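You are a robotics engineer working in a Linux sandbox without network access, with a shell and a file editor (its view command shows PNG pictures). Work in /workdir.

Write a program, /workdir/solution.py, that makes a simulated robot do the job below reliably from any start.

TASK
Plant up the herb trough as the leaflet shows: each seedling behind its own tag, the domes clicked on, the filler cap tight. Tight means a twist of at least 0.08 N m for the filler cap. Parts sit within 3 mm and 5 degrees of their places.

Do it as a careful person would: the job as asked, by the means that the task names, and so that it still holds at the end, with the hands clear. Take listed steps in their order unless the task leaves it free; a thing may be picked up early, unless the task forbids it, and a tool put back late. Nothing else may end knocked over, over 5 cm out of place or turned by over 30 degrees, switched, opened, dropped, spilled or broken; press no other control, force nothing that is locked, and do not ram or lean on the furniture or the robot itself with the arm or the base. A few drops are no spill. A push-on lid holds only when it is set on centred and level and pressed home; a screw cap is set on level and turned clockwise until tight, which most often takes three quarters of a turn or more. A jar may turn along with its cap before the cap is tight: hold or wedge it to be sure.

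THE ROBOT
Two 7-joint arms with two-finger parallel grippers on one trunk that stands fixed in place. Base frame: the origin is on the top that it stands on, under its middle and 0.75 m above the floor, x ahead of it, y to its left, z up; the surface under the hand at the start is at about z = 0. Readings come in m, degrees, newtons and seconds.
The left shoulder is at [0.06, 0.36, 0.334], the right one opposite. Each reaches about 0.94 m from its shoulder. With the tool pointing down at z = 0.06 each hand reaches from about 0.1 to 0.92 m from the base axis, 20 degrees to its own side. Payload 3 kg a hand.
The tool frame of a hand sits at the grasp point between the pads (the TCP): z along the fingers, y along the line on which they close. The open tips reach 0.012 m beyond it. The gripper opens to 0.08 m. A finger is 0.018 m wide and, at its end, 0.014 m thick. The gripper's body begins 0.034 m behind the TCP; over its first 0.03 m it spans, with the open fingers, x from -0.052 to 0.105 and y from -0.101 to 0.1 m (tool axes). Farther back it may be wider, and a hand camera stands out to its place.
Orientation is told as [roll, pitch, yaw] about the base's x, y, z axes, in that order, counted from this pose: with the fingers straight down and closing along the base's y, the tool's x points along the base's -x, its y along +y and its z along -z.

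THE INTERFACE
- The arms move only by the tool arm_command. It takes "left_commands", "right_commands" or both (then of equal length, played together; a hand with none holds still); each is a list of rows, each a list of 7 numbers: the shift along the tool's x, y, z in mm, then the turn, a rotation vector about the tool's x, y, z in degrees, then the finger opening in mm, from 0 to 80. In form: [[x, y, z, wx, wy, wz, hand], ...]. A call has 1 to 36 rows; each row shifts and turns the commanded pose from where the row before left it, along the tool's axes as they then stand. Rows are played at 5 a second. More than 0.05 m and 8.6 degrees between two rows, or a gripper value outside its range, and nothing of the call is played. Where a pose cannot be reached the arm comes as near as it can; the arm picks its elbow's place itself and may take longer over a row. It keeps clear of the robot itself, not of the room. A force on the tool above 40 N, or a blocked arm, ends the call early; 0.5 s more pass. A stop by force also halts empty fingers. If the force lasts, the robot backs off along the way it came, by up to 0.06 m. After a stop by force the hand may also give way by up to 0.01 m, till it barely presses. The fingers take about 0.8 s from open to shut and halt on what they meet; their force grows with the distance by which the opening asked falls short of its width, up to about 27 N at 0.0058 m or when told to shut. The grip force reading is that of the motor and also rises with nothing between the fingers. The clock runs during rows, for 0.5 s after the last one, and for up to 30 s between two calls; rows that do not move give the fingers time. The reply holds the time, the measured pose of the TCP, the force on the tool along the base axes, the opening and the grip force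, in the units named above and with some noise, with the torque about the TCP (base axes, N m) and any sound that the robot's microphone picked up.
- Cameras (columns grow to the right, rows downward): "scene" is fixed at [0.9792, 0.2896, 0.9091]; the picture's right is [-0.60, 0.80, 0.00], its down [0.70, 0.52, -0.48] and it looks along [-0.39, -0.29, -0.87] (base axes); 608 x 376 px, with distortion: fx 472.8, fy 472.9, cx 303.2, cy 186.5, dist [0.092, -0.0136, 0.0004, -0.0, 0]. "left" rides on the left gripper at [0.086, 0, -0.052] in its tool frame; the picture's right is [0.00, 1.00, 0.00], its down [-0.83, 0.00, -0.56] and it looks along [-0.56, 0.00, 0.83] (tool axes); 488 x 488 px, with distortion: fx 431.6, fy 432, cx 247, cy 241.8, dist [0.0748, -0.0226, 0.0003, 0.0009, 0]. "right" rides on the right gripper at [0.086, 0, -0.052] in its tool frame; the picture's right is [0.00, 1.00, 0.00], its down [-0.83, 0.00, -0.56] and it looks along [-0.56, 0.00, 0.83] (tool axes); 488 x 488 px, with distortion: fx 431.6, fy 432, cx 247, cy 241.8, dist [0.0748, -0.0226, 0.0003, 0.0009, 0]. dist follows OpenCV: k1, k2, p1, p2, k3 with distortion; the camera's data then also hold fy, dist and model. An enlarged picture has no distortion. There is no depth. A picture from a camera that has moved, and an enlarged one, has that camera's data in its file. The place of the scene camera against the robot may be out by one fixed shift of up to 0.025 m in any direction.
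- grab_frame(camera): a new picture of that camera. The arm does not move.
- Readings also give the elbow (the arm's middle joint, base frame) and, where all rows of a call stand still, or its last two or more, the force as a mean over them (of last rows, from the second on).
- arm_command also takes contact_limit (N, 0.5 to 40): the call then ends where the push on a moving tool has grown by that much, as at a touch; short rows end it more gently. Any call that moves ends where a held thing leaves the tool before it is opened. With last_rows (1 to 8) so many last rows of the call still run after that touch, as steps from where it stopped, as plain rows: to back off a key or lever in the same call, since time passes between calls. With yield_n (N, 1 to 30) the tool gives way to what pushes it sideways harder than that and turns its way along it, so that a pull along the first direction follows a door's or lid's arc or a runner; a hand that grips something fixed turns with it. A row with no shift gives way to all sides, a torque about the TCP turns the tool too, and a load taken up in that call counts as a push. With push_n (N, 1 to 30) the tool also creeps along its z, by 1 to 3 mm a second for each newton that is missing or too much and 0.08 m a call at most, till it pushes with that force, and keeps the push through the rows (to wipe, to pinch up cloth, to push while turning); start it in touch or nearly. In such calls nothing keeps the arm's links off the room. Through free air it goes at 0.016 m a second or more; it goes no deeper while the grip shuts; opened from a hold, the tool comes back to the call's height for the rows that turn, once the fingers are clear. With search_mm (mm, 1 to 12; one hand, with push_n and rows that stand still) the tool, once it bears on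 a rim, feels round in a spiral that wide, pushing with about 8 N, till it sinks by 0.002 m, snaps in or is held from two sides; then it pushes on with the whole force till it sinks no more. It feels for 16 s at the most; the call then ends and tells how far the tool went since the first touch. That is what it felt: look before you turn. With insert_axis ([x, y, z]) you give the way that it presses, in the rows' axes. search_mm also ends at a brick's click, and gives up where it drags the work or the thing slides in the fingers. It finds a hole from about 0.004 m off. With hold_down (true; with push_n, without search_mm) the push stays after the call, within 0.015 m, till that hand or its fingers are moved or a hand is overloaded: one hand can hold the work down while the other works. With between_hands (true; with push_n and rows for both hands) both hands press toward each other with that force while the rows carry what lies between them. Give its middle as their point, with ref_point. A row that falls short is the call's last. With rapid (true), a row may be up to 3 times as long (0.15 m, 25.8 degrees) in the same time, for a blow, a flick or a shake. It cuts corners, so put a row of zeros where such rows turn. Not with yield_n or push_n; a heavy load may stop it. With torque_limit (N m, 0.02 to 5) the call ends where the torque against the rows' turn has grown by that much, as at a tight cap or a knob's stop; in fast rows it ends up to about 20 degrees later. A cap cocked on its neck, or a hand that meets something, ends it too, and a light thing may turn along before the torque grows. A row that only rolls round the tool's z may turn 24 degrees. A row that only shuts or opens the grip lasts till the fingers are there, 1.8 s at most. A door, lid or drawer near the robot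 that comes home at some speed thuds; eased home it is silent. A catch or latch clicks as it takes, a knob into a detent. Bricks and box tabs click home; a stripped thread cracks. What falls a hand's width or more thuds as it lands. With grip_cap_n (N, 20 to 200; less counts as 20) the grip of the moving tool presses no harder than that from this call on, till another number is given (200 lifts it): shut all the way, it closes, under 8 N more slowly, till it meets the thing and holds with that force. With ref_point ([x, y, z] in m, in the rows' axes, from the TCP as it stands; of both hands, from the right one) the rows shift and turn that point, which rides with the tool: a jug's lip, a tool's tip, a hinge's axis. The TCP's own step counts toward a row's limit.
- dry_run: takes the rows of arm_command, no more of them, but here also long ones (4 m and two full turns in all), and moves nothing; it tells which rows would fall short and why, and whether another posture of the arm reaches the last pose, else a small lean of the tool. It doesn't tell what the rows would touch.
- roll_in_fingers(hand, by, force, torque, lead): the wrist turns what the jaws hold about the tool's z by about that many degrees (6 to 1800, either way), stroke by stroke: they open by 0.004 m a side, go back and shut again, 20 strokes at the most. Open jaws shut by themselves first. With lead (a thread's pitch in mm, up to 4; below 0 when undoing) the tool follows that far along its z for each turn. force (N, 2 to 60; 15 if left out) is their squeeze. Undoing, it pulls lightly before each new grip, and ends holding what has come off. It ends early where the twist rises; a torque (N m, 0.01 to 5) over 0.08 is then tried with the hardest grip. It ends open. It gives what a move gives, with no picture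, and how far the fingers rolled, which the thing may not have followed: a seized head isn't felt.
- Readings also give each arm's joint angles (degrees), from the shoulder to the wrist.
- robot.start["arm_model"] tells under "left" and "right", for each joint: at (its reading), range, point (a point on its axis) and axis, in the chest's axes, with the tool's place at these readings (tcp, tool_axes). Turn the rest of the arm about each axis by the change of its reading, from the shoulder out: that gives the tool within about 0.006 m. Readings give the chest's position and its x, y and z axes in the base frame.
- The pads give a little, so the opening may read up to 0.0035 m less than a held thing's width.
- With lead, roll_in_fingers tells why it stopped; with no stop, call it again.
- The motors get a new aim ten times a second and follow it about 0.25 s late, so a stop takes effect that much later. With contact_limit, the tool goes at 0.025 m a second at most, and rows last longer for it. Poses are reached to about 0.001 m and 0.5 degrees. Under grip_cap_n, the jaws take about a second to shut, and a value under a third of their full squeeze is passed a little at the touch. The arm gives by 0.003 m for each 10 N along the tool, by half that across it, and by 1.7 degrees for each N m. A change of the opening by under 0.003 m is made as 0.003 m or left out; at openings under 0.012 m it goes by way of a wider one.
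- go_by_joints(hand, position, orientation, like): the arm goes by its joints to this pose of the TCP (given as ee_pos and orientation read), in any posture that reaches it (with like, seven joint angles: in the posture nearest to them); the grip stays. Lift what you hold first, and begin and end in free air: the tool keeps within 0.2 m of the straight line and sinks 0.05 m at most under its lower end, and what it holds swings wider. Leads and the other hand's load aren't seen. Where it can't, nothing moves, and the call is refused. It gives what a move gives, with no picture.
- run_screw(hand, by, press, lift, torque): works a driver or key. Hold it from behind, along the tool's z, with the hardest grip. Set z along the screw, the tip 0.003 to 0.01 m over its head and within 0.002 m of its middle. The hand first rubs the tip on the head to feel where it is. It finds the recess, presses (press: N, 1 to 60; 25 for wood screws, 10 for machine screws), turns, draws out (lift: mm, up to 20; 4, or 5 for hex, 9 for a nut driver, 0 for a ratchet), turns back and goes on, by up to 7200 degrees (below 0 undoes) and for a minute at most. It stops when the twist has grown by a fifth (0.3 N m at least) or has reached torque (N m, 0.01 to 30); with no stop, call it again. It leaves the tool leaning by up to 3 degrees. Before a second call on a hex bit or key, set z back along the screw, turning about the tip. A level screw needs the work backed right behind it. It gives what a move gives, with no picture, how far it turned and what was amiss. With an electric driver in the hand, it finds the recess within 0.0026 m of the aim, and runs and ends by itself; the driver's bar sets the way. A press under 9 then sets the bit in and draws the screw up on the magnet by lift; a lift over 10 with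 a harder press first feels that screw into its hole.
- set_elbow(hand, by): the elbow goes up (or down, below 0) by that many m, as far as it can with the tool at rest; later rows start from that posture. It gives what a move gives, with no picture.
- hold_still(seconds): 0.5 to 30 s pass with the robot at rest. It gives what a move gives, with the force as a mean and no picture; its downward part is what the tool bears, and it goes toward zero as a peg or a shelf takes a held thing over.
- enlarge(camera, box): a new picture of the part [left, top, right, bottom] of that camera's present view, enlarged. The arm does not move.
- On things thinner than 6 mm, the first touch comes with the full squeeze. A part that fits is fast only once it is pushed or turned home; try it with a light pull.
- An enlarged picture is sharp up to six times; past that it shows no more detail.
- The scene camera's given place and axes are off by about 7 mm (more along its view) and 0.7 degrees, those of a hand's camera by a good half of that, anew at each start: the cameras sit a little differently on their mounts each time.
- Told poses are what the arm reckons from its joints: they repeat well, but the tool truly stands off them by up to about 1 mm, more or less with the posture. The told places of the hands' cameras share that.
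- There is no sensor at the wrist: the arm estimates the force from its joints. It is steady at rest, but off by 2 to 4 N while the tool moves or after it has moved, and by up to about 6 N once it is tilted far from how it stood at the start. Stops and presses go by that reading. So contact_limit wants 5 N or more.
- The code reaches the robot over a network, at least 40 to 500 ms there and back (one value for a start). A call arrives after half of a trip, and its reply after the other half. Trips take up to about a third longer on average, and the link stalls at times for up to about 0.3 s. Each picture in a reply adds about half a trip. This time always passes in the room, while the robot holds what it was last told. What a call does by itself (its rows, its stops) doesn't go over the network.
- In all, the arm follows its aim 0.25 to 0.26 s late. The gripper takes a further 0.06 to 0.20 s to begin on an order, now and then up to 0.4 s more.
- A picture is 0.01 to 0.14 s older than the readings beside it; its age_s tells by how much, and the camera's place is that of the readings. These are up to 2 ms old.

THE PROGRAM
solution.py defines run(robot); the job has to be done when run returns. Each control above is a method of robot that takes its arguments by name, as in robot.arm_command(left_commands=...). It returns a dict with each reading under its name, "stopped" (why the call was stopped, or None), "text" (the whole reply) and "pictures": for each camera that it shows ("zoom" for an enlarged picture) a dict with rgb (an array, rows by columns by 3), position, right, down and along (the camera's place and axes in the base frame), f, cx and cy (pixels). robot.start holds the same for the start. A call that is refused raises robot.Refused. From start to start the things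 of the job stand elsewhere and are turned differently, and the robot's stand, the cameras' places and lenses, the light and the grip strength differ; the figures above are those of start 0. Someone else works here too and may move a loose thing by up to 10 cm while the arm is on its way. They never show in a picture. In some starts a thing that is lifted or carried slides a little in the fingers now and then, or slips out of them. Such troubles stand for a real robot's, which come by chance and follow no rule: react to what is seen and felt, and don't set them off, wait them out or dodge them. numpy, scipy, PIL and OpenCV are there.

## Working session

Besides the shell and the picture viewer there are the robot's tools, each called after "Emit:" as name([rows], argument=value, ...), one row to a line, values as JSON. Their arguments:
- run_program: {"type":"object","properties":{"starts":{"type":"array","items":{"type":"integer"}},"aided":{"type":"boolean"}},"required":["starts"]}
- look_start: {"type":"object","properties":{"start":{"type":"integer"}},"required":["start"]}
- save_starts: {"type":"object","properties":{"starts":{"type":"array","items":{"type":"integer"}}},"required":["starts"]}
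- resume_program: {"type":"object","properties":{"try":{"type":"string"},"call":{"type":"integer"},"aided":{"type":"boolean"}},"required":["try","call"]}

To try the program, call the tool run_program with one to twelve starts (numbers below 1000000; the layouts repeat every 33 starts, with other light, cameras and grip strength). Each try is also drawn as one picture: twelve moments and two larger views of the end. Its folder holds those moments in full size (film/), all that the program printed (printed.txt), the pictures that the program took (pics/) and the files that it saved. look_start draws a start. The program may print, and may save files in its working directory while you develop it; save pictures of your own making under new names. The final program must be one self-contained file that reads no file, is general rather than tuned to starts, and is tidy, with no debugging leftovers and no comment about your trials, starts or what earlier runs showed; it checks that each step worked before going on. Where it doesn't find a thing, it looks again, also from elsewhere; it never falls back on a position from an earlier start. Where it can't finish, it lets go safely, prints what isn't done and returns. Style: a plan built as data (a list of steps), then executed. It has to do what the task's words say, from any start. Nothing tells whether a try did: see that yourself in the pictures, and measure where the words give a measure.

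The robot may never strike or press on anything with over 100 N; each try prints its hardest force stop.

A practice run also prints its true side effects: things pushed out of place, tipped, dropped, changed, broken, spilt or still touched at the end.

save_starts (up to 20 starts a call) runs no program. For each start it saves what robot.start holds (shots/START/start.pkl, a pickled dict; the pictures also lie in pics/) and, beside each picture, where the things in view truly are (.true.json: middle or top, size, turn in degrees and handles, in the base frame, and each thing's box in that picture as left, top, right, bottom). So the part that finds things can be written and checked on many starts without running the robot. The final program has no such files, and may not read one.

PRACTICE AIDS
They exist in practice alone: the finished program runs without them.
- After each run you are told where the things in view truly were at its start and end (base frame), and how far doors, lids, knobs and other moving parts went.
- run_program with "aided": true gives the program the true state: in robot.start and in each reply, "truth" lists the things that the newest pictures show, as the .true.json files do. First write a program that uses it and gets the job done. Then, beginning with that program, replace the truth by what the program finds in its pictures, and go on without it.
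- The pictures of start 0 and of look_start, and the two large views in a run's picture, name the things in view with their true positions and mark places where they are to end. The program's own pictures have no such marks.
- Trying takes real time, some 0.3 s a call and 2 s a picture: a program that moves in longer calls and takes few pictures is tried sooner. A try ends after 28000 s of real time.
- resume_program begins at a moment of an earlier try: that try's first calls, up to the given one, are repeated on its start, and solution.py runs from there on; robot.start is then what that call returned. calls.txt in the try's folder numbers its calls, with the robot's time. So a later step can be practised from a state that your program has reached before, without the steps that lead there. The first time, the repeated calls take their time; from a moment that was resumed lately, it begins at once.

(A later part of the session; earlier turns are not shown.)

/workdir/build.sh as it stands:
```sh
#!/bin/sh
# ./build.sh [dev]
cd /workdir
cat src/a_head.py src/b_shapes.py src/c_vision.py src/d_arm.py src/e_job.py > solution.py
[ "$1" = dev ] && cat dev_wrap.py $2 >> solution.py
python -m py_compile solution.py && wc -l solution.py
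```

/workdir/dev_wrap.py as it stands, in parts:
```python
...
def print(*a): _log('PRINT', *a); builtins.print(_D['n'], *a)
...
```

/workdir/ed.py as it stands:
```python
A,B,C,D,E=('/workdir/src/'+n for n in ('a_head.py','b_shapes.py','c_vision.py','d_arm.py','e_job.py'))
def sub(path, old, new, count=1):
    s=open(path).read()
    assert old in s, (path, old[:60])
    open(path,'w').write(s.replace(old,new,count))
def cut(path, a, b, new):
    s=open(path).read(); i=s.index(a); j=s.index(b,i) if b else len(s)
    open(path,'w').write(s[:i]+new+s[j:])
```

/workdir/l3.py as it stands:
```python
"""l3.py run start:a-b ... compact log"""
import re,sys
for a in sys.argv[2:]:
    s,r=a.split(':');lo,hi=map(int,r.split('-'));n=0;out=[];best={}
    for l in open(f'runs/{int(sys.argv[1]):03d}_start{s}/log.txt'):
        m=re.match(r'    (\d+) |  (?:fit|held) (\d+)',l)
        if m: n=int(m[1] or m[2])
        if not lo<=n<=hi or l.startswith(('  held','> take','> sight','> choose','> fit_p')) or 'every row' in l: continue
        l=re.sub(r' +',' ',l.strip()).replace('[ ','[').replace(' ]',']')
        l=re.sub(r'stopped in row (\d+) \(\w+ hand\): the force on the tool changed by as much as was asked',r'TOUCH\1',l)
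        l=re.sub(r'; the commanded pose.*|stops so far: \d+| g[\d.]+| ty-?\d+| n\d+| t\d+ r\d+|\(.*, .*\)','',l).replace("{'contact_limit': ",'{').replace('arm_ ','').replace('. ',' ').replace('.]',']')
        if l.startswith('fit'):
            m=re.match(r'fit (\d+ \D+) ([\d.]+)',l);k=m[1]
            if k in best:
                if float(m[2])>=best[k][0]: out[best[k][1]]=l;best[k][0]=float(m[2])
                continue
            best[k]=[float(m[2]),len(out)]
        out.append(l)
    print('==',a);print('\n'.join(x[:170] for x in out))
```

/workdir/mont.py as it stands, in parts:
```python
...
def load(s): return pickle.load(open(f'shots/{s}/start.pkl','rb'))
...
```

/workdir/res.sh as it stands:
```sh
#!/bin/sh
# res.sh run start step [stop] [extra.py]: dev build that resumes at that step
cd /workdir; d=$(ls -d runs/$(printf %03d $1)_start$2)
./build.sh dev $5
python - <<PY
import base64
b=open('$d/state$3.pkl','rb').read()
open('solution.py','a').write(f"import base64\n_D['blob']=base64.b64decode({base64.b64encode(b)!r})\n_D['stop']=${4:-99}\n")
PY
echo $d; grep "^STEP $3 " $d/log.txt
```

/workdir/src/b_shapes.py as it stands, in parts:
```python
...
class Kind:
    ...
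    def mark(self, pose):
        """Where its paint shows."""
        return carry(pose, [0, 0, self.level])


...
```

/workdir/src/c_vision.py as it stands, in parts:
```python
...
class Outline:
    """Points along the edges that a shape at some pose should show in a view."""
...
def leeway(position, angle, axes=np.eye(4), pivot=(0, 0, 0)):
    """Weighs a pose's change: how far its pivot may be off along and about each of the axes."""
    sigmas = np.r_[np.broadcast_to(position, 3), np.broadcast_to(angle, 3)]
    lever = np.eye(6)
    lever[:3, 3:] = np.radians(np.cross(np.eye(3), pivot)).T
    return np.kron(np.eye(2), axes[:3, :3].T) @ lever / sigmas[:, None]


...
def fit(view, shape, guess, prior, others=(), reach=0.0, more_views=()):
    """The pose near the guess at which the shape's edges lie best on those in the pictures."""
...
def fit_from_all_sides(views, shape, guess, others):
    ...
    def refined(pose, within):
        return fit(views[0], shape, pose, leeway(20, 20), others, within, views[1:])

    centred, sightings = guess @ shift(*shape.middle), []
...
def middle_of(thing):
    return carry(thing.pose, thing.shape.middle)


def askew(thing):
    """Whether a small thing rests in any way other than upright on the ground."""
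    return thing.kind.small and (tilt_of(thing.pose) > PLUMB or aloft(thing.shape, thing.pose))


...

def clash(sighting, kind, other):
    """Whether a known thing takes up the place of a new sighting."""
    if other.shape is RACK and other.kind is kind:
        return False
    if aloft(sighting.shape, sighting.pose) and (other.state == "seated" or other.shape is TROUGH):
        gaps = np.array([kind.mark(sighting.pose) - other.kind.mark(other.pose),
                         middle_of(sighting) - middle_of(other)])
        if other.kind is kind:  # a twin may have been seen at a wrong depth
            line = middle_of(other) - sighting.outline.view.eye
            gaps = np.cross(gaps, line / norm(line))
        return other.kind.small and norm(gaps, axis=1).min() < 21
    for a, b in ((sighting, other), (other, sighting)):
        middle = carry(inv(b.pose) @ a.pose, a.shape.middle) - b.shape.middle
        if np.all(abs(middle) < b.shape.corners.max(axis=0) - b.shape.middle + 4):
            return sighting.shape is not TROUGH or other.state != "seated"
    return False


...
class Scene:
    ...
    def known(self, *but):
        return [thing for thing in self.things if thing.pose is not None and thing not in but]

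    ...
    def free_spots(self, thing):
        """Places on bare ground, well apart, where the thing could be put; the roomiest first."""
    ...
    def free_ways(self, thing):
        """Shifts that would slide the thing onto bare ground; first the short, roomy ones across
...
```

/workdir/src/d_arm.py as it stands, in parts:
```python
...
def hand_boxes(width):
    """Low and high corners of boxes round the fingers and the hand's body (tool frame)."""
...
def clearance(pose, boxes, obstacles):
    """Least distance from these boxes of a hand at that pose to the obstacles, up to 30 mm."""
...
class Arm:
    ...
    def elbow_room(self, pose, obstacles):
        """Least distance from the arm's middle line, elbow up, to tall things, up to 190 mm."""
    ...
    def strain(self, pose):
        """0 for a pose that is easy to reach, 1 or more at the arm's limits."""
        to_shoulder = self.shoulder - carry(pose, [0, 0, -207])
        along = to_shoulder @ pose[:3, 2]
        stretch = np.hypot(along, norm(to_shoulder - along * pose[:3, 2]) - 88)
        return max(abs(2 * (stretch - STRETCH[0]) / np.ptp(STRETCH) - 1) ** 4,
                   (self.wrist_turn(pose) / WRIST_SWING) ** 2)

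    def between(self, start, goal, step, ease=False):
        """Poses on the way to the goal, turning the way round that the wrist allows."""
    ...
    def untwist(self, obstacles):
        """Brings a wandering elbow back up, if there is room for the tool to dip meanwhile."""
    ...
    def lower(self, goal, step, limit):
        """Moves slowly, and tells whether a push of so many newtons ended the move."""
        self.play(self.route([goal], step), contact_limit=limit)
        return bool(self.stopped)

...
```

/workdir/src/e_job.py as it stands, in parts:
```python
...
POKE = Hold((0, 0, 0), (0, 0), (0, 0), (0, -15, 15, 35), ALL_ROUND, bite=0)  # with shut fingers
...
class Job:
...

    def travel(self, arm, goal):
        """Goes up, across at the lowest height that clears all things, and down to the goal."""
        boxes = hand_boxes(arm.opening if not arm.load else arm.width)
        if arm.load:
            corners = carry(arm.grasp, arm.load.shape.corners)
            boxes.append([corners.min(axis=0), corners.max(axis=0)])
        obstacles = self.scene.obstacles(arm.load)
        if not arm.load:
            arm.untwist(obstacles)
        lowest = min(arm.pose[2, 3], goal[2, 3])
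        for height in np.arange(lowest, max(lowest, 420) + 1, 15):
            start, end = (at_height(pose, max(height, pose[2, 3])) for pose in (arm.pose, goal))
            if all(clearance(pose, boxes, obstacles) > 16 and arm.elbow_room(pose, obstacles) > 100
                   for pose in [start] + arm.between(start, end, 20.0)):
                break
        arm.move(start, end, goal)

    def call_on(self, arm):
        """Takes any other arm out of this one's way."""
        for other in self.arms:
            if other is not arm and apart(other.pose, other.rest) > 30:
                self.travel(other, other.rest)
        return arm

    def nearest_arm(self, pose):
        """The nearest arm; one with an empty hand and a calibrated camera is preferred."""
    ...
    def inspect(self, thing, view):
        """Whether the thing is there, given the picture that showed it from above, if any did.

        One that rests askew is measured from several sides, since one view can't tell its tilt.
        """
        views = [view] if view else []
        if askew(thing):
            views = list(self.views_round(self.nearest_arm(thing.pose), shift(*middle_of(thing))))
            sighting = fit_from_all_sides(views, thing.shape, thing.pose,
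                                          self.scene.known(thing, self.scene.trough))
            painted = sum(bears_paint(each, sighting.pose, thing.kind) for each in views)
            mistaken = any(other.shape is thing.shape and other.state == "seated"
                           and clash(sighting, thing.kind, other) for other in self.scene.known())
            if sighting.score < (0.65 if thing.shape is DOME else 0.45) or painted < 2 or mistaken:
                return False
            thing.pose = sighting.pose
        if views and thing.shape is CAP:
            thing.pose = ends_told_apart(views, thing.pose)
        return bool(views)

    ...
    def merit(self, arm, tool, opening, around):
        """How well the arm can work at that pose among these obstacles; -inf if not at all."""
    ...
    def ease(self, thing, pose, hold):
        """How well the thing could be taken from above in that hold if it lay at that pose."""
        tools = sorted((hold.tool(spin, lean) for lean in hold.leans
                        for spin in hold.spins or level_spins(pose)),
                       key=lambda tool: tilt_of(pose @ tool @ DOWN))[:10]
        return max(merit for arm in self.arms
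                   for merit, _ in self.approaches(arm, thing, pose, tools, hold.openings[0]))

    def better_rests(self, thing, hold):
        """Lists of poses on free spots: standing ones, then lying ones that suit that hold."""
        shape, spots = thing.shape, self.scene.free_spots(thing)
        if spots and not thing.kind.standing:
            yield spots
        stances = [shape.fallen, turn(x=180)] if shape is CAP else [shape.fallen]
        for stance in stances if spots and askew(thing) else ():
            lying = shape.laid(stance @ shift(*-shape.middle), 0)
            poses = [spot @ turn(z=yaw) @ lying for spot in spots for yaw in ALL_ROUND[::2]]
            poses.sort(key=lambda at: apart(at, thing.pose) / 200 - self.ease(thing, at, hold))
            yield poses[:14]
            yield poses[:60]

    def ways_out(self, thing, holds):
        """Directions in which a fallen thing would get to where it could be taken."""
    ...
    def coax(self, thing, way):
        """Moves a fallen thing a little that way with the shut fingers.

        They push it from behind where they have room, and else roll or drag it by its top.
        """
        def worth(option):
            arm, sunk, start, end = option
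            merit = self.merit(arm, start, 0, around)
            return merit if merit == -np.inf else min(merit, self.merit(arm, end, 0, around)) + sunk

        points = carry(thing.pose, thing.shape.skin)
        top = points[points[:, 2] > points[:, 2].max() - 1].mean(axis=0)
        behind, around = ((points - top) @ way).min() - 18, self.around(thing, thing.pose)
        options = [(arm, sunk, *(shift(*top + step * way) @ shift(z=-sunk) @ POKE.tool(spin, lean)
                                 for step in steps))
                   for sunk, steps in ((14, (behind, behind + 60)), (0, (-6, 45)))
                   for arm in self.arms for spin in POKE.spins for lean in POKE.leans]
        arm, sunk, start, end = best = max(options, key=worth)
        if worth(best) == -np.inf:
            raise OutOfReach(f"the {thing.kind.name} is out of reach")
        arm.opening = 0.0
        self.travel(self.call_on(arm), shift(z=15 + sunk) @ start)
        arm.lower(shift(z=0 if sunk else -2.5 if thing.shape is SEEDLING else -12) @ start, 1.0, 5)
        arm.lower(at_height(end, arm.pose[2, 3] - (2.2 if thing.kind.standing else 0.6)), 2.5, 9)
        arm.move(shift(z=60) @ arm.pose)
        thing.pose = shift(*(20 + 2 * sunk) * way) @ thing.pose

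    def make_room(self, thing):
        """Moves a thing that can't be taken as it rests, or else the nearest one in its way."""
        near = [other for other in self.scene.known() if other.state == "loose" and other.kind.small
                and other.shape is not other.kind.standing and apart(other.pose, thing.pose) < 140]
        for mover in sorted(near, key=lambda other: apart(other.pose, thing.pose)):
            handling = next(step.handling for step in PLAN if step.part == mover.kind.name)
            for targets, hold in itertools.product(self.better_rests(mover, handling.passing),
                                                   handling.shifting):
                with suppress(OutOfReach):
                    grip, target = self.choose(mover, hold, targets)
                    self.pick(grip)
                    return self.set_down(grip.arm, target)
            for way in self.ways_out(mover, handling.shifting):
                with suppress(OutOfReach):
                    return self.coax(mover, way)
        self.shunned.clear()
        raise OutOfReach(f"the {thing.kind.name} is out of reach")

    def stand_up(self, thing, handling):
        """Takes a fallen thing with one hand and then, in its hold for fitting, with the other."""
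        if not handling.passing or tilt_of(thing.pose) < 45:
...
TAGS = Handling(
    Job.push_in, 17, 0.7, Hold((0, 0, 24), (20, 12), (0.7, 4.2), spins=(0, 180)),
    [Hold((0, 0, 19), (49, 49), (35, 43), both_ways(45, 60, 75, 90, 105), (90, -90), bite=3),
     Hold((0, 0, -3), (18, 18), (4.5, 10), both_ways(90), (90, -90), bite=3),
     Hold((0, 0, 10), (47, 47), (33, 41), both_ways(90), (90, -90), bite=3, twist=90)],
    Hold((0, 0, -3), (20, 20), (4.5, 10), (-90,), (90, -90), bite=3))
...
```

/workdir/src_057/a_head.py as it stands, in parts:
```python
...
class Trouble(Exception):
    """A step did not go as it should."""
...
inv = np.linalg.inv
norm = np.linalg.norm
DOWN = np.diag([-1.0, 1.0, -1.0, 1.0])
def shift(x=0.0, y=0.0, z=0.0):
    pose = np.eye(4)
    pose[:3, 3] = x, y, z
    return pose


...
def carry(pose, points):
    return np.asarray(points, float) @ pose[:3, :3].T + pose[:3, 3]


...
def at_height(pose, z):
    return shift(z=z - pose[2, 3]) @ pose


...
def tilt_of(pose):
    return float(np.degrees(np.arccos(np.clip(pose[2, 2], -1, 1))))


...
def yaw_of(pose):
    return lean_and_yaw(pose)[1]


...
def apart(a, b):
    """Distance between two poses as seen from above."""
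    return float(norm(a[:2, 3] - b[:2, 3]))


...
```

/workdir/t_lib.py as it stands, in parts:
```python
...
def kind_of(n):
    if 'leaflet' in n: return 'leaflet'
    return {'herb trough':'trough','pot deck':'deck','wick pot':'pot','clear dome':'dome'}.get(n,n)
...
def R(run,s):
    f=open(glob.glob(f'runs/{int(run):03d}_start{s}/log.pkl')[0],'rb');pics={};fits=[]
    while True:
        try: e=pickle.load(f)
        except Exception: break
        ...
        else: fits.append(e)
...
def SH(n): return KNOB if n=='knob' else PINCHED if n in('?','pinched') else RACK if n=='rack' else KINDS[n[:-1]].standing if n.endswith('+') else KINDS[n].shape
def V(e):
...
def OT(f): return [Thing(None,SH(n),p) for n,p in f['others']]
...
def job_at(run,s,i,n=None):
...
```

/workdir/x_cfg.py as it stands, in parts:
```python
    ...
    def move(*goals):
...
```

```bash
cd /workdir && cat > t_insp.py <<'EOF'
from t_lib import *
import re,collections
rows=[]
for d in sorted(glob.glob('runs/0[456]*/log.pkl')):
    run,s=map(int,re.match(r'runs/(\d+)_start(\d+)',d).groups())
    pics,fits=R(run,s);by=collections.defaultdict(list)
    for f in fits:
        if f['ctx']=='inspect': by[f['n']].append(f)
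    for n,fs in by.items():
        g=max(fs[1::2],key=lambda f:f['score']) if len(fs)>1 else fs[0];sh=SH(g['shape']);ns=[k for k in sorted(pics) if k>=n][:4]
        if not pics[n]['truth']: continue
        q=[np.array(t['centre'])*1000 for k in ns for t in pics[k]['truth'] if kind_of(t['name'])==g['shape'].strip('+')]
        err=min([norm(carry(g['pose'],sh.middle)-c) for c in q],default=99)
        seen=[Outline(V(pics[k]),sh,g['pose'],OT(g)).seen for k in ns]
        rows.append((g['shape'].split()[-1],err<8,g['score'],max(seen),run,s,n))
pickle.dump(rows,open('insp.pkl','wb'))
for k in sorted({r[:2] for r in rows}):
    a=np.array([r[2:4] for r in rows if r[:2]==k and r[2]>.45])
    if len(a): print(k,len(a),'score',np.percentile(a[:,0],[0,5,50,100]),'seen',np.percentile(a[:,1],[0,5,25,50,75,100]))
print([(r[0],round(r[2],2),round(r[3],2),*r[4:]) for r in rows if r[1] and r[3]<.6])
EOF
time python t_insp.py
```

```text
('cap', np.True_) 3 score [0.92 0.92 0.95 0.95] seen [1. 1. 1. 1. 1. 1.]
('dome', np.False_) 25 score [0.46 0.47 0.52 0.99] seen [0.24 0.26 0.4  0.51 0.78 1.  ]
('dome', np.True_) 66 score [0.68 0.73 0.87 0.95] seen [1. 1. 1. 1. 1. 1.]
('pot', np.False_) 8 score [0.48 0.49 0.68 0.78] seen [0.14 0.18 0.27 0.3  0.32 0.45]
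('pot', np.True_) 45 score [0.62 0.62 0.78 1.  ] seen [0.39 0.76 1.   1.   1.   1.  ]
('seedling', np.False_) 75 score [0.5  0.64 0.72 0.98] seen [0.17 0.23 0.46 1.   1.   1.  ]
('seedling', np.True_) 7 score [0.76 0.78 0.92 0.98] seen [1. 1. 1. 1. 1. 1.]
('tag', np.False_) 1 score [0.63 0.63 0.63 0.63] seen [1. 1. 1. 1. 1. 1.]
('tag', np.True_) 185 score [0.73 0.75 0.83 0.92] seen [0.97 1.   1.   1.   1.   1.  ]
[('pot', 0.63, 0.39, 63, 7, 326)]
real	0m34.658s
user	0m23.132s
sys	0m2.938s
```

```bash
cd /workdir && python - <<'EOF'
import pickle,collections
rows=pickle.load(open('insp.pkl','rb'))
print(collections.Counter((r[4],r[5]) for r in rows if r[0]=='seedling' and not r[1] and r[2]>.45))
from ed import *
# false sightings that hide behind other things
sub(C, '''        return fit(views[0], shape, pose, leeway(20, 20), others, within, views[1:])
''', '''        sighting = fit(views[0], shape, pose, leeway(20, 20), others, within, views[1:])
        seen = max(Outline(view, shape, sighting.pose, others).seen for view in views)
        sighting.score *= min(seen / 0.8, 1.0)
        return sighting
''')
cut(C, '        gaps = np.array([kind.mark(sighting.pose)', '    for a, b in ((sighting, other), (other, sighting)):', '''        return other.kind.small and coincides(sighting, kind, other, by_sight=other.kind is kind)
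''')
sub(C, '''def clash(sighting, kind, other):
''', '''def coincides(sighting, kind, other, by_sight=False):
    """Whether a sighting is where a known small thing is or, by sight, on the line toward it."""
    gaps = np.array([kind.mark(sighting.pose) - other.kind.mark(other.pose),
                     middle_of(sighting) - middle_of(other)])
    line = middle_of(other) - sighting.outline.view.eye
    across = norm(np.cross(gaps, line / norm(line)), axis=1)
    return norm(gaps, axis=1).min() < 21 or (by_sight and across.min() < 12)


def clash(sighting, kind, other):
''')
sub(E, '''            mistaken = any(other.shape is thing.shape and other.state == "seated"
                           and clash(sighting, thing.kind, other) for other in self.scene.known())
''', '''            mistaken = any(coincides(sighting, thing.kind, other) for other in self.scene.known()
                           if other.shape is thing.shape and other.state == "seated")
''')
# tight descents
cut(E, '    def travel(', '    def call_on(', '''    def travel(self, arm, goal):
        """Goes up, across at the lowest height that clears all things, and down to the goal.

        Where the hand has little room on its way down, it goes slowly and stops at a touch.
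        """
        hand = boxes = hand_boxes(arm.width if arm.load else arm.opening)
        obstacles = self.scene.obstacles(arm.load)
        if arm.load:
            corners = carry(arm.grasp, arm.load.shape.corners)
            boxes = [*hand, (corners.min(axis=0), corners.max(axis=0))]
        else:
            arm.untwist(obstacles)
        lowest = min(arm.pose[2, 3], goal[2, 3])
        for height in np.arange(lowest, max(lowest, 420) + 1, 15):
            start, end = (at_height(pose, max(height, pose[2, 3])) for pose in (arm.pose, goal))
            if all(clearance(pose, boxes, obstacles) > 16 and arm.elbow_room(pose, obstacles) > 100
                   for pose in [start] + arm.between(start, end, 20.0)):
                break
        if all(clearance(pose, hand, obstacles) > 9 for pose in arm.between(end, goal, 10.0)):
            return arm.move(start, end, goal)
        arm.move(start, end)
        if arm.lower(goal, 4.0, 8):
            raise Trouble(f"the {arm.side} hand met something on its way down")

''')
# dragging a tag by its freest end; neighbours go well away
sub(E, '''        points = carry(thing.pose, thing.shape.skin)
        top = points[points[:, 2] > points[:, 2].max() - 1].mean(axis=0)
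        behind, around = ((points - top) @ way).min() - 18, self.around(thing, thing.pose)
''', '''        points, around = carry(thing.pose, thing.shape.skin), self.around(thing, thing.pose)
        flat = thing.kind.standing is not None
        crest = points[points[:, 2] > points[:, 2].max() - (4 if flat else 1)]
        top = crest.mean(axis=0)
        if flat:  # it may as well be touched toward its freest end
            top += 0.7 * (crest[cdist(crest, around).min(axis=1).argmax()] - top)
        behind = ((points - top) @ way).min() - 18
''')
sub(E, "(2.2 if thing.kind.standing else 0.6)", "(2.2 if flat else 0.6)")
sub(E, '''    def better_rests(self, thing, hold):
        """Lists of poses on free spots: standing ones, then lying ones that suit that hold."""
        shape, spots = thing.shape, self.scene.free_spots(thing)
''', '''    def better_rests(self, thing, spots, hold):
        """Lists of poses on these spots: standing ones, then lying ones that suit that hold."""
        shape = thing.shape
''')
sub(E, '''            for targets, hold in itertools.product(self.better_rests(mover, handling.passing),
                                                   handling.shifting):
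''', '''            spots = [spot for spot in self.scene.free_spots(mover)
                     if mover is thing or apart(spot, thing.pose) > 150]
            rests = self.better_rests(mover, spots, handling.passing)
            for targets, hold in itertools.product(rests, handling.shifting):
''')
EOF
cat > t_t.py <<'EOF'
from t_lib import *
import t_mc
for s,c,n,nm in ((3,'c79',91,'basil tag'),(3,None,762,'chive tag'),(1,None,1200,'red kale tag')):
    cs=sorted(int(f.split('statec')[1][:-4]) for f in glob.glob(f'runs/067_start{s}/statec*'))
    job=job_at(67,s,'c%d'%max(k for k in cs if k<=n),n+6);sc=job.scene
    th=[t for t in sc.things if t.kind.name==nm][0];print(nm,carry(inv(sc.trough.pose),middle_of(th)),tilt_of(th.pose),len(sc.free_ways(th)))
    def travel(arm,goal): print('  tool',carry(inv(sc.trough.pose),goal[:3,3]),tilt_of(goal@DOWN));raise t_mc.Moved
    job.travel=travel
    for way in job.ways_out(th,TAGS.shifting):
        try: job.coax(th,way)
        except t_mc.Moved: print('  way',way);break
        except OutOfReach: print('  no',way)
EOF
python t_t.py; ls runs/067_start1 runs/067_start3 runs/067_start12 runs/067_start17 | grep "statec\|:" | tr '\n' ' '
```

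```text
Counter({(41, 21): 27, (40, 21): 9, (40, 23): 8, (41, 25): 7, (40, 25): 5, (40, 26): 5, (41, 26): 5, (41, 23): 3, (47, 21): 3, (63, 10): 3})
basil tag [158.92 -57.12   5.06] 83.26074984466426 9
chive tag [-92.42 -76.57   1.39] 88.19257752269402 20
  no [0.77 0.63 0.  ]
  no [0.91 0.41 0.  ]
  no [0.99 0.16 0.  ]
  no [ 1.  -0.1  0. ]
  no [ 0.94 -0.35  0.  ]
runs/067_start1: statec1012.pkl statec13.pkl statec225.pkl statec274.pkl statec302.pkl statec332.pkl statec359.pkl statec410.pkl statec438.pkl statec46.pkl statec645.pkl statec828.pkl statec84.pkl runs/067_start12: statec118.pkl statec13.pkl statec137.pkl statec165.pkl statec183.pkl statec255.pkl statec272.pkl statec289.pkl statec47.pkl statec79.pkl runs/067_start17: statec106.pkl statec12.pkl statec125.pkl statec161.pkl statec179.pkl statec195.pkl statec212.pkl statec229.pkl statec45.pkl statec76.pkl runs/067_start3: statec1068.pkl statec12.pkl statec1227.pkl statec1384.pkl statec1410.pkl statec1468.pkl statec1481.pkl statec1495.pkl statec221.pkl statec381.pkl statec45.pkl statec542.pkl statec701.pkl statec748.pkl statec80.pkl statec909.pkl Traceback (most recent call last):
  File "/workdir/t_t.py", line 5, in <module>
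    job=job_at(67,s,'c%d'%max(k for k in cs if k<=n),n+6);sc=job.scene
  File "/workdir/t_lib.py", line 114, in job_at
    e=R(run,s)[0];e=e[min(k for k in e if k>=n)]
                      ~~~^^^^^^^^^^^^^^^^^^^^^^
ValueError: min() iterable argument is empty
```

```bash
cd /workdir && cat > t_t.py <<'EOF'
from t_lib import *
for s,n,nm in ((3,762,'chive tag'),(1,1180,'red kale tag'),(3,91,'basil tag')):
    cs=sorted(int(f.split('statec')[1][:-4]) for f in glob.glob(f'runs/067_start{s}/statec*'))
    job=job_at(67,s,'c%d'%max(k for k in cs if k<=n),n+6);sc=job.scene;T_=inv(sc.trough.pose)
    thing=[t for t in sc.things if t.kind.name==nm][0];print(nm,carry(T_,middle_of(thing)),carry(T_,thing.pose[:3,3]),tilt_of(thing.pose))
    print('  ways',[(T_[:3,:3]@w)[:2].round().tolist() for w in sc.free_ways(thing)])
    print('  ease',[round(max(job.ease(thing,shift(*w)@thing.pose,h) for h in TAGS.shifting),1) for w in sc.free_ways(thing)])
    points, around = carry(thing.pose, thing.shape.skin), job.around(thing, thing.pose)
    crest = points[points[:, 2] > points[:, 2].max() - 4];top=crest.mean(0)
    top += 0.7 * (crest[cdist(crest, around).min(axis=1).argmax()] - top);print('  top',carry(T_,top))
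    for lean in POKE.leans:
        r=[]
        for arm in job.arms:
            for spin in POKE.spins:
                tool=shift(*top)@POKE.tool(spin,lean)
                r.append((round(min(clearance(p,hand_boxes(0),around) for p in (tool, tool @ shift(z=-25), tool @ shift(z=-55), shift(z=40) @ tool)),1),round(job.merit(arm,tool,0,around),1),arm.side,spin,round(arm.strain(tool),2)))
        print('  ',lean,[tuple(map(str,x)) for x in sorted(r)[-3:]])
EOF
python t_t.py 2>&1 | sed 's/np.float64//g'
```

```text
chive tag [-92.42 -76.57   1.39] [-91.68 -95.55   0.82] 88.19257752269402
  ways [[13.0, -22.0], [6.0, -24.0], [43.0, -25.0], [35.0, -35.0], [25.0, -43.0], [13.0, -48.0], [87.0, -23.0], [78.0, -45.0], [64.0, -64.0], [45.0, -78.0], [23.0, -87.0], [0.0, -90.0], [140.0, -0.0], [135.0, -36.0], [121.0, -70.0], [99.0, -99.0], [70.0, -121.0], [36.0, -135.0], [173.0, -100.0], [-36.0, -135.0]]
  ease [-inf, -inf, -inf, -inf, -inf, -inf, -inf, -inf, (6.5), (5.6), (7.0), (7.2), -inf, -inf, -inf, (12.0), (13.8), (14.0), -inf, (10.6)]
  top [-94.81 -87.92   1.76]
   0 [('-9.2', '-inf', 'right', '330', '0.43'), ('-8.3', '-inf', 'left', '345', '0.26'), ('-8.3', '-inf', 'right', '345', '0.31')]
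   -15 [('-14.6', '-inf', 'right', '165', '0.41'), ('1.4', '-0.1', 'left', '150', '0.62'), ('1.4', '5.1', 'right', '150', '0.3')]
   15 [('-8.6', '-inf', 'right', '315', '0.57'), ('1.4', '1.9', 'left', '330', '0.49'), ('1.4', '6.3', 'right', '330', '0.43')]
   35 [('-21.2', '-inf', 'right', '15', '0.13'), ('-9.5', '-inf', 'left', '30', '0.66'), ('-9.5', '-inf', 'right', '30', '0.07')]
red kale tag [161.19  30.57   1.19] [180.18  30.56   1.76] 91.79001021431074
  ways [[-0.0, 50.0], [-0.0, 90.0], [-23.0, 87.0]]
  ease [-inf, -inf, -inf]
  top [172.71  29.96   2.19]
   0 [('-4.8', '-inf', 'left', '285', '0.02'), ('-4.8', '-inf', 'right', '270', '1.34'), ('-4.8', '-inf', 'right', '285', '1.31')]
   -15 [('-6.6', '-inf', 'right', '255', '1.11'), ('-1.2', '-inf', 'left', '270', '0.04'), ('-1.2', '-inf', 'right', '270', '1.33')]
   15 [('-4.1', '-inf', 'right', '75', '0.21'), ('-1.2', '-inf', 'left', '90', '1.15'), ('-1.2', '-inf', 'right', '90', '0.17')]
   35 [('-13.3', '-inf', 'right', '135', '0.12'), ('-3.8', '-inf', 'left', '150', '0.86'), ('-3.8', '-inf', 'right', '150', '0.12')]
basil tag [158.92 -57.12   5.06] [151.94 -74.65   2.87] 83.26074984466426
  ways [[-35.0, -35.0], [-25.0, -43.0], [-64.0, -64.0], [-45.0, -78.0], [-23.0, -87.0], [-99.0, -99.0], [-70.0, -121.0], [-36.0, -135.0], [-141.0, -141.0]]
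  ease [-inf, -inf, -inf, -inf, -inf, -inf, -inf, -inf, -inf]
  top [178.19 -58.83  11.53]
   0 [('0.6', '9.1', 'left', '255', '0.05'), ('1.7', '-inf', 'right', '270', '1.43'), ('1.7', '10.2', 'left', '270', '0.02')]
   -15 [('-4.9', '-inf', 'right', '165', '0.25'), ('-0.8', '-inf', 'left', '180', '0.52'), ('-0.8', '-inf', 'right', '180', '0.36')]
   15 [('-4.9', '-inf', 'right', '345', '0.49'), ('-0.8', '-inf', 'left', '0', '0.23'), ('-0.8', '-inf', 'right', '0', '0.36')]
   35 [('-1.1', '-inf', 'right', '345', '0.49'), ('1.9', '-3.5', 'right', '0', '0.79'), ('1.9', '5.6', 'left', '0', '0.23')]
```

```bash
cd /workdir && python - <<'EOF'
from ed import *
cut(E, '        options = [(arm, sunk, *(shift(*top + step * way)', '        arm, sunk, start, end = best', '''        tools = [POKE.tool(yaw_of(self.scene.trough.pose) + spin, lean)
                 for spin in POKE.spins for lean in POKE.leans]
        options = [(arm, sunk, *(shift(*top + step * way - (0, 0, sunk)) @ tool for step in steps))
                   for sunk, steps in ((14, (behind, behind + 60)), (0, (2 if flat else -6, 45)))
                   for arm in self.arms for tool in tools]
''')
sub(E, '''                    return self.coax(mover, way)
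        self.shunned.clear()
''', '''                    return self.coax(mover, way)
        self.shunned.clear()
        for way in self.scene.free_ways(thing) if askew(thing) else ():
            with suppress(OutOfReach):
                return self.coax(thing, way / norm(way))
''')
EOF
sed -n '/def ways_out/,/def stand_up/p' src/e_job.py; ./res.sh 67 3 c748 9
```

```text
    def ways_out(self, thing, holds):
        """Directions in which a fallen thing would get to where it could be taken."""
        tried = set()
        for way in self.scene.free_ways(thing) if tilt_of(thing.pose) > 65 else ():
            goal, course = shift(*way) @ thing.pose, round(heading(way))
            if (course not in tried and all(apart(goal, other) > 12 for other in self.shunned)
                    and any(self.ease(thing, goal, hold) > -np.inf for hold in holds)):
                self.shunned.append(goal)
                tried.add(course)
                yield way / norm(way)

    def coax(self, thing, way):
        """Moves a fallen thing a little that way with the shut fingers.

        They push it from behind where they have room, and else roll or drag it by its top.
        """
        def worth(option):
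            arm, sunk, start, end = option
            merit = self.merit(arm, start, 0, around)
            return merit if merit == -np.inf else min(merit, self.merit(arm, end, 0, around)) + sunk

        points, around = carry(thing.pose, thing.shape.skin), self.around(thing, thing.pose)
        flat = thing.kind.standing is not None
        crest = points[points[:, 2] > points[:, 2].max() - (4 if flat else 1)]
        top = crest.mean(axis=0)
        if flat:  # it may as well be touched toward its freest end
            top += 0.7 * (crest[cdist(crest, around).min(axis=1).argmax()] - top)
        behind = ((points - top) @ way).min() - 18
        tools = [POKE.tool(yaw_of(self.scene.trough.pose) + spin, lean)
                 for spin in POKE.spins for lean in POKE.leans]
        options = [(arm, sunk, *(shift(*top + step * way - (0, 0, sunk)) @ tool for step in steps))
                   for sunk, steps in ((14, (behind, behind + 60)), (0, (2 if flat else -6, 45)))
                   for arm in self.arms for tool in tools]
        arm, sunk, start, end = best = max(options, key=worth)
        if worth(best) == -np.inf:
            raise OutOfReach(f"the {thing.kind.name} is out of reach")
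        arm.opening = 0.0
        self.travel(self.call_on(arm), shift(z=15 + sunk) @ start)
        arm.lower(shift(z=0 if sunk else -2.5 if thing.shape is SEEDLING else -12) @ start, 1.0, 5)
        arm.lower(at_height(end, arm.pose[2, 3] - (2.2 if flat else 0.6)), 2.5, 9)
        arm.move(shift(z=60) @ arm.pose)
        thing.pose = shift(*(20 + 2 * sunk) * way) @ thing.pose

    def make_room(self, thing):
        """Moves a thing that can't be taken as it rests, or else the nearest one in its way."""
        near = [other for other in self.scene.known() if other.state == "loose" and other.kind.small
                and other.shape is not other.kind.standing and apart(other.pose, thing.pose) < 140]
        for mover in sorted(near, key=lambda other: apart(other.pose, thing.pose)):
            handling = next(step.handling for step in PLAN if step.part == mover.kind.name)
            spots = [spot for spot in self.scene.free_spots(mover)
                     if mover is thing or apart(spot, thing.pose) > 150]
            rests = self.better_rests(mover, spots, handling.passing)
            for targets, hold in itertools.product(rests, handling.shifting):
                with suppress(OutOfReach):
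                    grip, target = self.choose(mover, hold, targets)
                    self.pick(grip)
                    return self.set_down(grip.arm, target)
            for way in self.ways_out(mover, handling.shifting):
                with suppress(OutOfReach):
                    return self.coax(mover, way)
        self.shunned.clear()
        for way in self.scene.free_ways(thing) if askew(thing) else ():
            with suppress(OutOfReach):
                return self.coax(thing, way / norm(way))
        raise OutOfReach(f"the {thing.kind.name} is out of reach")

    def stand_up(self, thing, handling):
2103 solution.py
runs/067_start3
```

Emit:
resume_program(try="067_start3", call=748, aided=true)

```text
start 3: the program ran to its end; ended at 2367 s after 139 calls; force stops 0; side effects: none; picture: runs/068_start3/film.png
truly, at the start (base frame, m): herb trough middle [0.456, -0.047, 0.031], turned 84.0 degrees; pot deck middle [0.484, -0.424, 0.025], turned -177.0 degrees; wick pot middle [0.574, -0.235, 0.032], turned 152.0 degrees; basil seedling middle [0.523, 0.258, 0.036], turned 82.0 degrees; basil tag middle [0.615, 0.331, 0.025], turned 82.0 degrees; wick pot middle [0.478, -0.318, 0.032], turned 93.0 degrees; chive seedling middle [0.536, 0.343, 0.038], turned 82.0 degrees; chive tag middle [0.59, 0.163, 0.025], turned 82.0 degrees; wick pot middle [0.384, -0.311, 0.032], turned -94.0 degrees; red kale seedling middle [0.511, 0.174, 0.035], turned 82.0 degrees; red kale tag middle [0.602, 0.247, 0.025], turned 82.0 degrees; filler cap middle [0.459, -0.249, 0.013], turned 128.0 degrees; clear dome middle [0.417, 0.188, 0.047], turned 82.0 degrees; clear dome middle [0.429, 0.272, 0.047], turned 82.0 degrees; clear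 dome middle [0.442, 0.356, 0.047], turned 82.0 degrees; parts tray middle [0.513, 0.26, 0.012], turned 82.0 degrees
truly, at the end (base frame, m): herb trough middle [0.456, -0.047, 0.031], turned 84.0 degrees; pot deck middle [0.456, -0.048, 0.067], turned 84.0 degrees; wick pot middle [0.574, -0.235, 0.032], turned 152.0 degrees; basil seedling middle [0.524, 0.258, 0.036], turned 82.0 degrees; basil tag middle [0.521, 0.112, 0.01], turned 36.0 degrees; wick pot middle [0.478, -0.318, 0.032], turned 93.0 degrees; chive seedling middle [0.537, 0.342, 0.038], turned 82.0 degrees; chive tag middle [0.492, -0.072, 0.07], turned 84.0 degrees; wick pot middle [0.384, -0.311, 0.032], turned -94.0 degrees; red kale seedling middle [0.591, 0.031, 0.03], turned -12.0 degrees; red kale tag middle [0.603, 0.247, 0.025], turned 82.0 degrees; filler cap middle [0.459, -0.249, 0.013], turned 128.0 degrees; clear dome middle [0.459, 0.18, 0.047], turned 87.0 degrees; clear dome middle [0.43, 0.272, 0.047], turned 82.0 degrees; clear dome middle [0.443, 0.356, 0.047], turned 82.0 degrees; herb trough leaflet middle [0.179, -0.045, 0.133], turned 92.0 degrees
835 chive tag: the chive tag is out of reach
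CRASH SystemError: dev stop
```

```bash
cd /workdir && python l3.py 68 3:870-890 | grep -A8 "check_seated" | cut -c1-160; ./res.sh 67 12 c183 4
```

```text
> check_seated left chive tag chive tag
885 l 27 [402.3 558.7 359] [-0.1 -0.4 -0.4] F [-0.1 1.2 0.6] w12.2 j-26
886 r 20 [436.1 -107.8 201] [0.1 4.4 33.6] F [-0.9 0.4 -0.8] w79.6 j38
fit 887 deck 0.99 0.82 [456.7 -47.4 60.9] y84.5 l[-0 0.1] d [0.3 0.5 0.1] ERR [0.7 0.6 0.9] tt0
fit 887 chive tag 0.98 0.78 [493.4 -71.7 51.5] y83.3 l[-1.2 -1.1] d [0.8 -0.7 -0.3] ERR [1 0.7 0.5] tt0
STEP 10 red kale tag call 887
Traceback (most recent call last):
File "solution.py", line 2102, in run
try: _resume
2103 solution.py
runs/067_start12
```

Emit:
resume_program(try="067_start12", call=183, aided=true)

```text
start 12: the program ran to its end; ended at 537 s after 36 calls; force stops 0; side effects: none; picture: runs/069_start12/film.png
truly, at the start (base frame, m): herb trough middle [0.503, -0.052, 0.031], turned 80.0 degrees; pot deck middle [0.407, -0.454, 0.025], turned -179.0 degrees; wick pot middle [0.581, -0.338, 0.032], turned 84.0 degrees; basil seedling middle [0.536, 0.293, 0.036], turned 83.0 degrees; basil tag middle [0.626, 0.367, 0.025], turned 83.0 degrees; wick pot middle [0.492, -0.329, 0.032], turned 84.0 degrees; chive seedling middle [0.562, 0.373, 0.038], turned 173.0 degrees; chive tag middle [0.605, 0.199, 0.025], turned 83.0 degrees; wick pot middle [0.641, -0.13, 0.027], turned 162.0 degrees; red kale seedling middle [0.526, 0.208, 0.035], turned 83.0 degrees; red kale tag middle [0.615, 0.283, 0.025], turned 83.0 degrees; filler cap middle [0.499, -0.26, 0.013], turned 84.0 degrees; clear dome middle [0.431, 0.22, 0.047], turned 83.0 degrees; clear dome middle [0.442, 0.304, 0.047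], turned 83.0 degrees; clear dome middle [0.452, 0.389, 0.047], turned 83.0 degrees; parts tray middle [0.526, 0.294, 0.012], turned 83.0 degrees
truly, at the end (base frame, m): herb trough middle [0.503, -0.052, 0.031], turned 80.0 degrees; pot deck middle [0.504, -0.052, 0.067], turned 80.0 degrees; wick pot middle [0.505, -0.002, 0.048], turned 162.0 degrees; basil seedling middle [0.536, 0.293, 0.036], turned 83.0 degrees; basil tag middle [0.626, 0.367, 0.025], turned 83.0 degrees; wick pot middle [0.492, -0.071, 0.048], turned 40.0 degrees; chive seedling middle [0.562, 0.373, 0.038], turned 173.0 degrees; chive tag middle [0.605, 0.199, 0.025], turned 83.0 degrees; wick pot middle [0.48, -0.14, 0.048], turned 106.0 degrees; red kale seedling middle [0.526, 0.208, 0.035], turned 83.0 degrees; red kale tag middle [0.615, 0.283, 0.025], turned 83.0 degrees; filler cap middle [0.499, -0.26, 0.013], turned 84.0 degrees; clear dome middle [0.431, 0.22, 0.047], turned 83.0 degrees; clear dome middle [0.442, 0.304, 0.047], turned 83.0 degrees; clear dome middle [0.452, 0.389, 0.047], turned 83.0 degrees; herb trough leaflet middle [0.231, -0.046, 0.133], turned 86.0 degrees
CRASH SystemError: dev stop
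```

```bash
cd /workdir && ./res.sh 67 17 c179 4
```

```text
2103 solution.py
runs/067_start17
```

Emit:
resume_program(try="067_start17", call=179, aided=true)

```text
start 17: the program ran to its end; ended at 984 s after 210 calls; force stops 0; side effects: none; picture: runs/070_start17/film.png
truly, at the start (base frame, m): herb trough middle [0.526, -0.058, 0.031], turned 76.0 degrees; pot deck middle [0.466, -0.509, 0.023], turned -178.0 degrees; wick pot middle [0.416, -0.342, 0.032], turned -125.0 degrees; basil seedling middle [0.583, 0.267, 0.036], turned 85.0 degrees; basil tag middle [0.67, 0.345, 0.025], turned 85.0 degrees; wick pot middle [0.504, -0.338, 0.032], turned 89.0 degrees; chive seedling middle [0.602, 0.357, 0.038], turned 142.0 degrees; chive tag middle [0.655, 0.176, 0.025], turned 85.0 degrees; wick pot middle [0.713, -0.105, 0.027], turned 128.0 degrees; red kale seedling middle [0.575, 0.183, 0.035], turned 85.0 degrees; red kale tag middle [0.663, 0.26, 0.025], turned 85.0 degrees; filler cap middle [0.505, -0.269, 0.013], turned 89.0 degrees; clear dome middle [0.481, 0.191, 0.047], turned 85.0 degrees; clear dome middle [0.488, 0.276, 0.047], turned 85.0 degrees; clear dome middle [0.496, 0.36, 0.047], turned 85.0 degrees; parts tray middle [0.573, 0.268, 0.012], turned 85.0 degrees
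truly, at the end (base frame, m): herb trough middle [0.526, -0.058, 0.031], turned 76.0 degrees; pot deck middle [0.526, -0.059, 0.067], turned 76.0 degrees; wick pot middle [0.531, -0.008, 0.048], turned -18.0 degrees; basil seedling middle [0.583, 0.267, 0.036], turned 85.0 degrees; basil tag middle [0.67, 0.345, 0.025], turned 85.0 degrees; wick pot middle [0.514, -0.076, 0.048], turned 177.0 degrees; chive seedling middle [0.602, 0.357, 0.038], turned 142.0 degrees; chive tag middle [0.655, 0.176, 0.025], turned 85.0 degrees; wick pot middle [0.497, -0.144, 0.048], turned 102.0 degrees; red kale seedling middle [0.575, 0.183, 0.035], turned 85.0 degrees; red kale tag middle [0.663, 0.26, 0.025], turned 85.0 degrees; filler cap middle [0.505, -0.269, 0.013], turned 89.0 degrees; clear dome middle [0.481, 0.191, 0.047], turned 85.0 degrees; clear dome middle [0.488, 0.276, 0.047], turned 85.0 degrees; clear dome middle [0.496, 0.36, 0.047], turned 85.0 degrees; parts tray middle [0.573, 0.268, 0.012], turned 85.0 degrees
225 pot: the hand met something on its way to the pot
245 pot: the hand met something on its way to the pot
266 pot: the hand met something on its way to the pot
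287 pot: the hand met something on its way to the pot
CRASH SystemError: dev stop
```

```bash
cd /workdir; python l3.py 70 17:205-345 | grep -v "go_b" | grep -A7 "> pick\|> coax" | cut -c1-170 | head -90; grep "scene leaflet" runs/070_start17/log.txt; python - <<'EOF'
import json,glob
for f in glob.glob('shots/17/pics/*true.json'):
    for t in json.load(open(f))['things']:
        if 'leaflet' in t['name']: print(t)
EOF
```

```text
> pick right pot at9 lean90
221 r 26 [390.8 -235.6 77.2] [-11 -16.9 120.5] F [0.3 1.4 0.5] w53.9 j-20
fit 222 pot 0.90 1.00 [400 -230.8 15.6] y105.7 l[-63.5 -36.9] d [-0.7 -0.5 -5] ERR [0.2 -0.8 0.2] tt73
223 r 8 {8} [390.4 -225.6 48.3] [-10.9 -16.9 120.5] F [-0.6 2.4 0.2] w53.9 j-17
fit 224 pot 0.80 0.76 [399.6 -231.1 15.9] y109.1 l[-63.9 -37.3] d [-0.4 -0.4 0.4] ERR [-0.3 -1.1 0.2] tt73
225 r 7 {8} [390.8 -221 33.1] [-11 -16 120.5] F [-0.8 1.5 0.4] w53.9 j-18 TOUCH6
PRINT pot: the hand met something on its way to the pot
> recover
--
> pick right pot at9 lean90
241 r 26 [389.5 -235.6 76.8] [-10.8 -17.2 120.3] F [-1.2 1.9 0.7] w53.9 j-14
fit 242 pot 0.89 1.00 [399.9 -230.7 15.5] y109.0 l[-63.3 -36.9] d [-0.6 -0.4 0.3] ERR [0.1 -0.8 0.2] tt73
243 r 8 {8} [389.9 -225.2 47.8] [-11 -16.2 120.3] F [0.1 2.9 1] w53.9 j-11
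fit 244 pot 0.82 0.74 [399.9 -230.9 16.3] y107.4 l[-64.5 -37.5] d [-0 0 -0.1] ERR [0 -0.8 0.3] tt73
245 r 6 {8} [391.7 -219.9 33.3] [-10.9 -16.2 120.2] F [-1.7 3.1 0.6] w53.9 j-13 TOUCH6
PRINT pot: the hand met something on its way to the pot
> recover
--
> pick right pot at10 lean90
262 r 31 [390.9 -235.9 77.4] [10.9 17.1 -59.7] F [-0.3 3.4 -0.2] w53.9 j13
fit 263 pot 0.86 1.00 [401 -230.7 14.9] y-70.5 l[-62.9 -36.8] d [0 0 -0.1] ERR [1.2 -0.9 -0.3] tt73
264 r 8 {8} [390.5 -225.6 47.3] [10.9 17.1 -59.7] F [-1.3 2.4 0.7] w53.9 j15
fit 265 pot 0.86 1.00 [400.8 -231 15.5] y-69.5 l[-63.1 -36.6] d [-0 -0 -0] ERR [1.1 -1.1 0.3] tt73
266 r 6 {8} [390.8 -220.5 33.1] [10.8 17.1 -59.7] F [0 1.6 2.6] w54.2 j15 TOUCH6
PRINT pot: the hand met something on its way to the pot
> recover
--
> pick right pot at10 lean90
283 r 31 [390.9 -235.6 77.3] [10.9 16.5 -60] F [0.4 2.6 -0.6] w53.9 j3
fit 284 pot 0.85 1.00 [401.2 -230.7 14.8] y-71.2 l[-63.3 -36.4] d [0 -0 -0.1] ERR [0.6 -0.8 -0.4] tt73
285 r 8 {8} [392.3 -224.4 48.4] [10.8 16.9 -60] F [-0.3 3.1 0.6] w53.9 j5
fit 286 pot 0.86 1.00 [400.8 -230.6 15.4] y-70.2 l[-63.4 -36.4] d [-0.4 0.1 -5.1] ERR [0.2 -0.6 0.1] tt73
287 r 7 {8} [392.4 -219.4 33.4] [11.1 17 -59.9] F [-0.9 1.9 1.7] w53.9 j6 TOUCH6
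PRINT pot: the hand met something on its way to the pot
> recover
--
> pick left pot at17 lean75
305 l 32 [379.2 -214.6 81.2] [10.6 2.3 -62.9] F [0 0.3 0.1] w49.9 j32
fit 306 pot 0.88 1.00 [400.3 -229.9 15.4] y-70.7 l[-63.8 -36.1] d [-0.4 0.2 -5.2] ERR [-0.2 0.2 0] tt73
307 l 8 {8} [383.7 -210.3 51.9] [10.3 1.7 -63.3] F [-1.1 1.3 -0.1] w49.9 j31
fit 308 pot 0.95 1.00 [400.4 -229.7 15] y-69.6 l[-63.2 -36] d [0 0.2 -5.7] ERR [-0.2 0.3 -0.1] tt73
309 l 7 {8} [386.5 -207.2 27.8] [10.5 2.4 -63.8] F [-0.3 0.9 0.3] w49.9 j29
310 l 3 [386.4 -207.4 27.7] [11 2.5 -63.4] F [0.6 1.4 -0.4] w40.6 j29
311 l 6 {30} [386.3 -206.8 49.1] [11 2.5 -63.4] F [-1 1.4 -0.2] w40.6 j32
--
> pick right pot at9 lean90
336 r 27 [421.4 -321.4 83.9] [-0.1 -17 118.7] F [-1.8 2.2 0.7] w53.9 j-14
fit 337 pot 0.93 1.00 [421.2 -322.4 21] y120.4 l[-64.4 -35.7] d [0 -0 0.1] ERR [-0.1 -0.1 0.5] tt73
338 r 8 {8} [416.6 -314.2 53.4] [-0.2 -16.5 118.7] F [-1.2 1.3 -1.1] w53.9 j-11
fit 339 pot 0.87 0.75 [421.1 -322.3 21] y118.8 l[-64.5 -35.9] d [-0 0 -0] ERR [-0.3 -0 0.4] tt73
340 r 6 {8} [413.4 -307.7 30.5] [-0.2 -16.5 119.2] F [-1.4 1.4 0.3] w53.9 j-8
341 r 3 [413.4 -307.7 30.7] [-0.2 -16.5 119.2] F [-1.5 1.5 0.7] w38.9 j-8
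342 r 6 {30} [413.4 -307.6 52.4] [-0.2 -16.5 119.2] F [0 1 0.1] w38.6 j-10
  scene leaflet [216.1 -58.2  -0.1] y82.1 l[ 0.4 -0.1]
```

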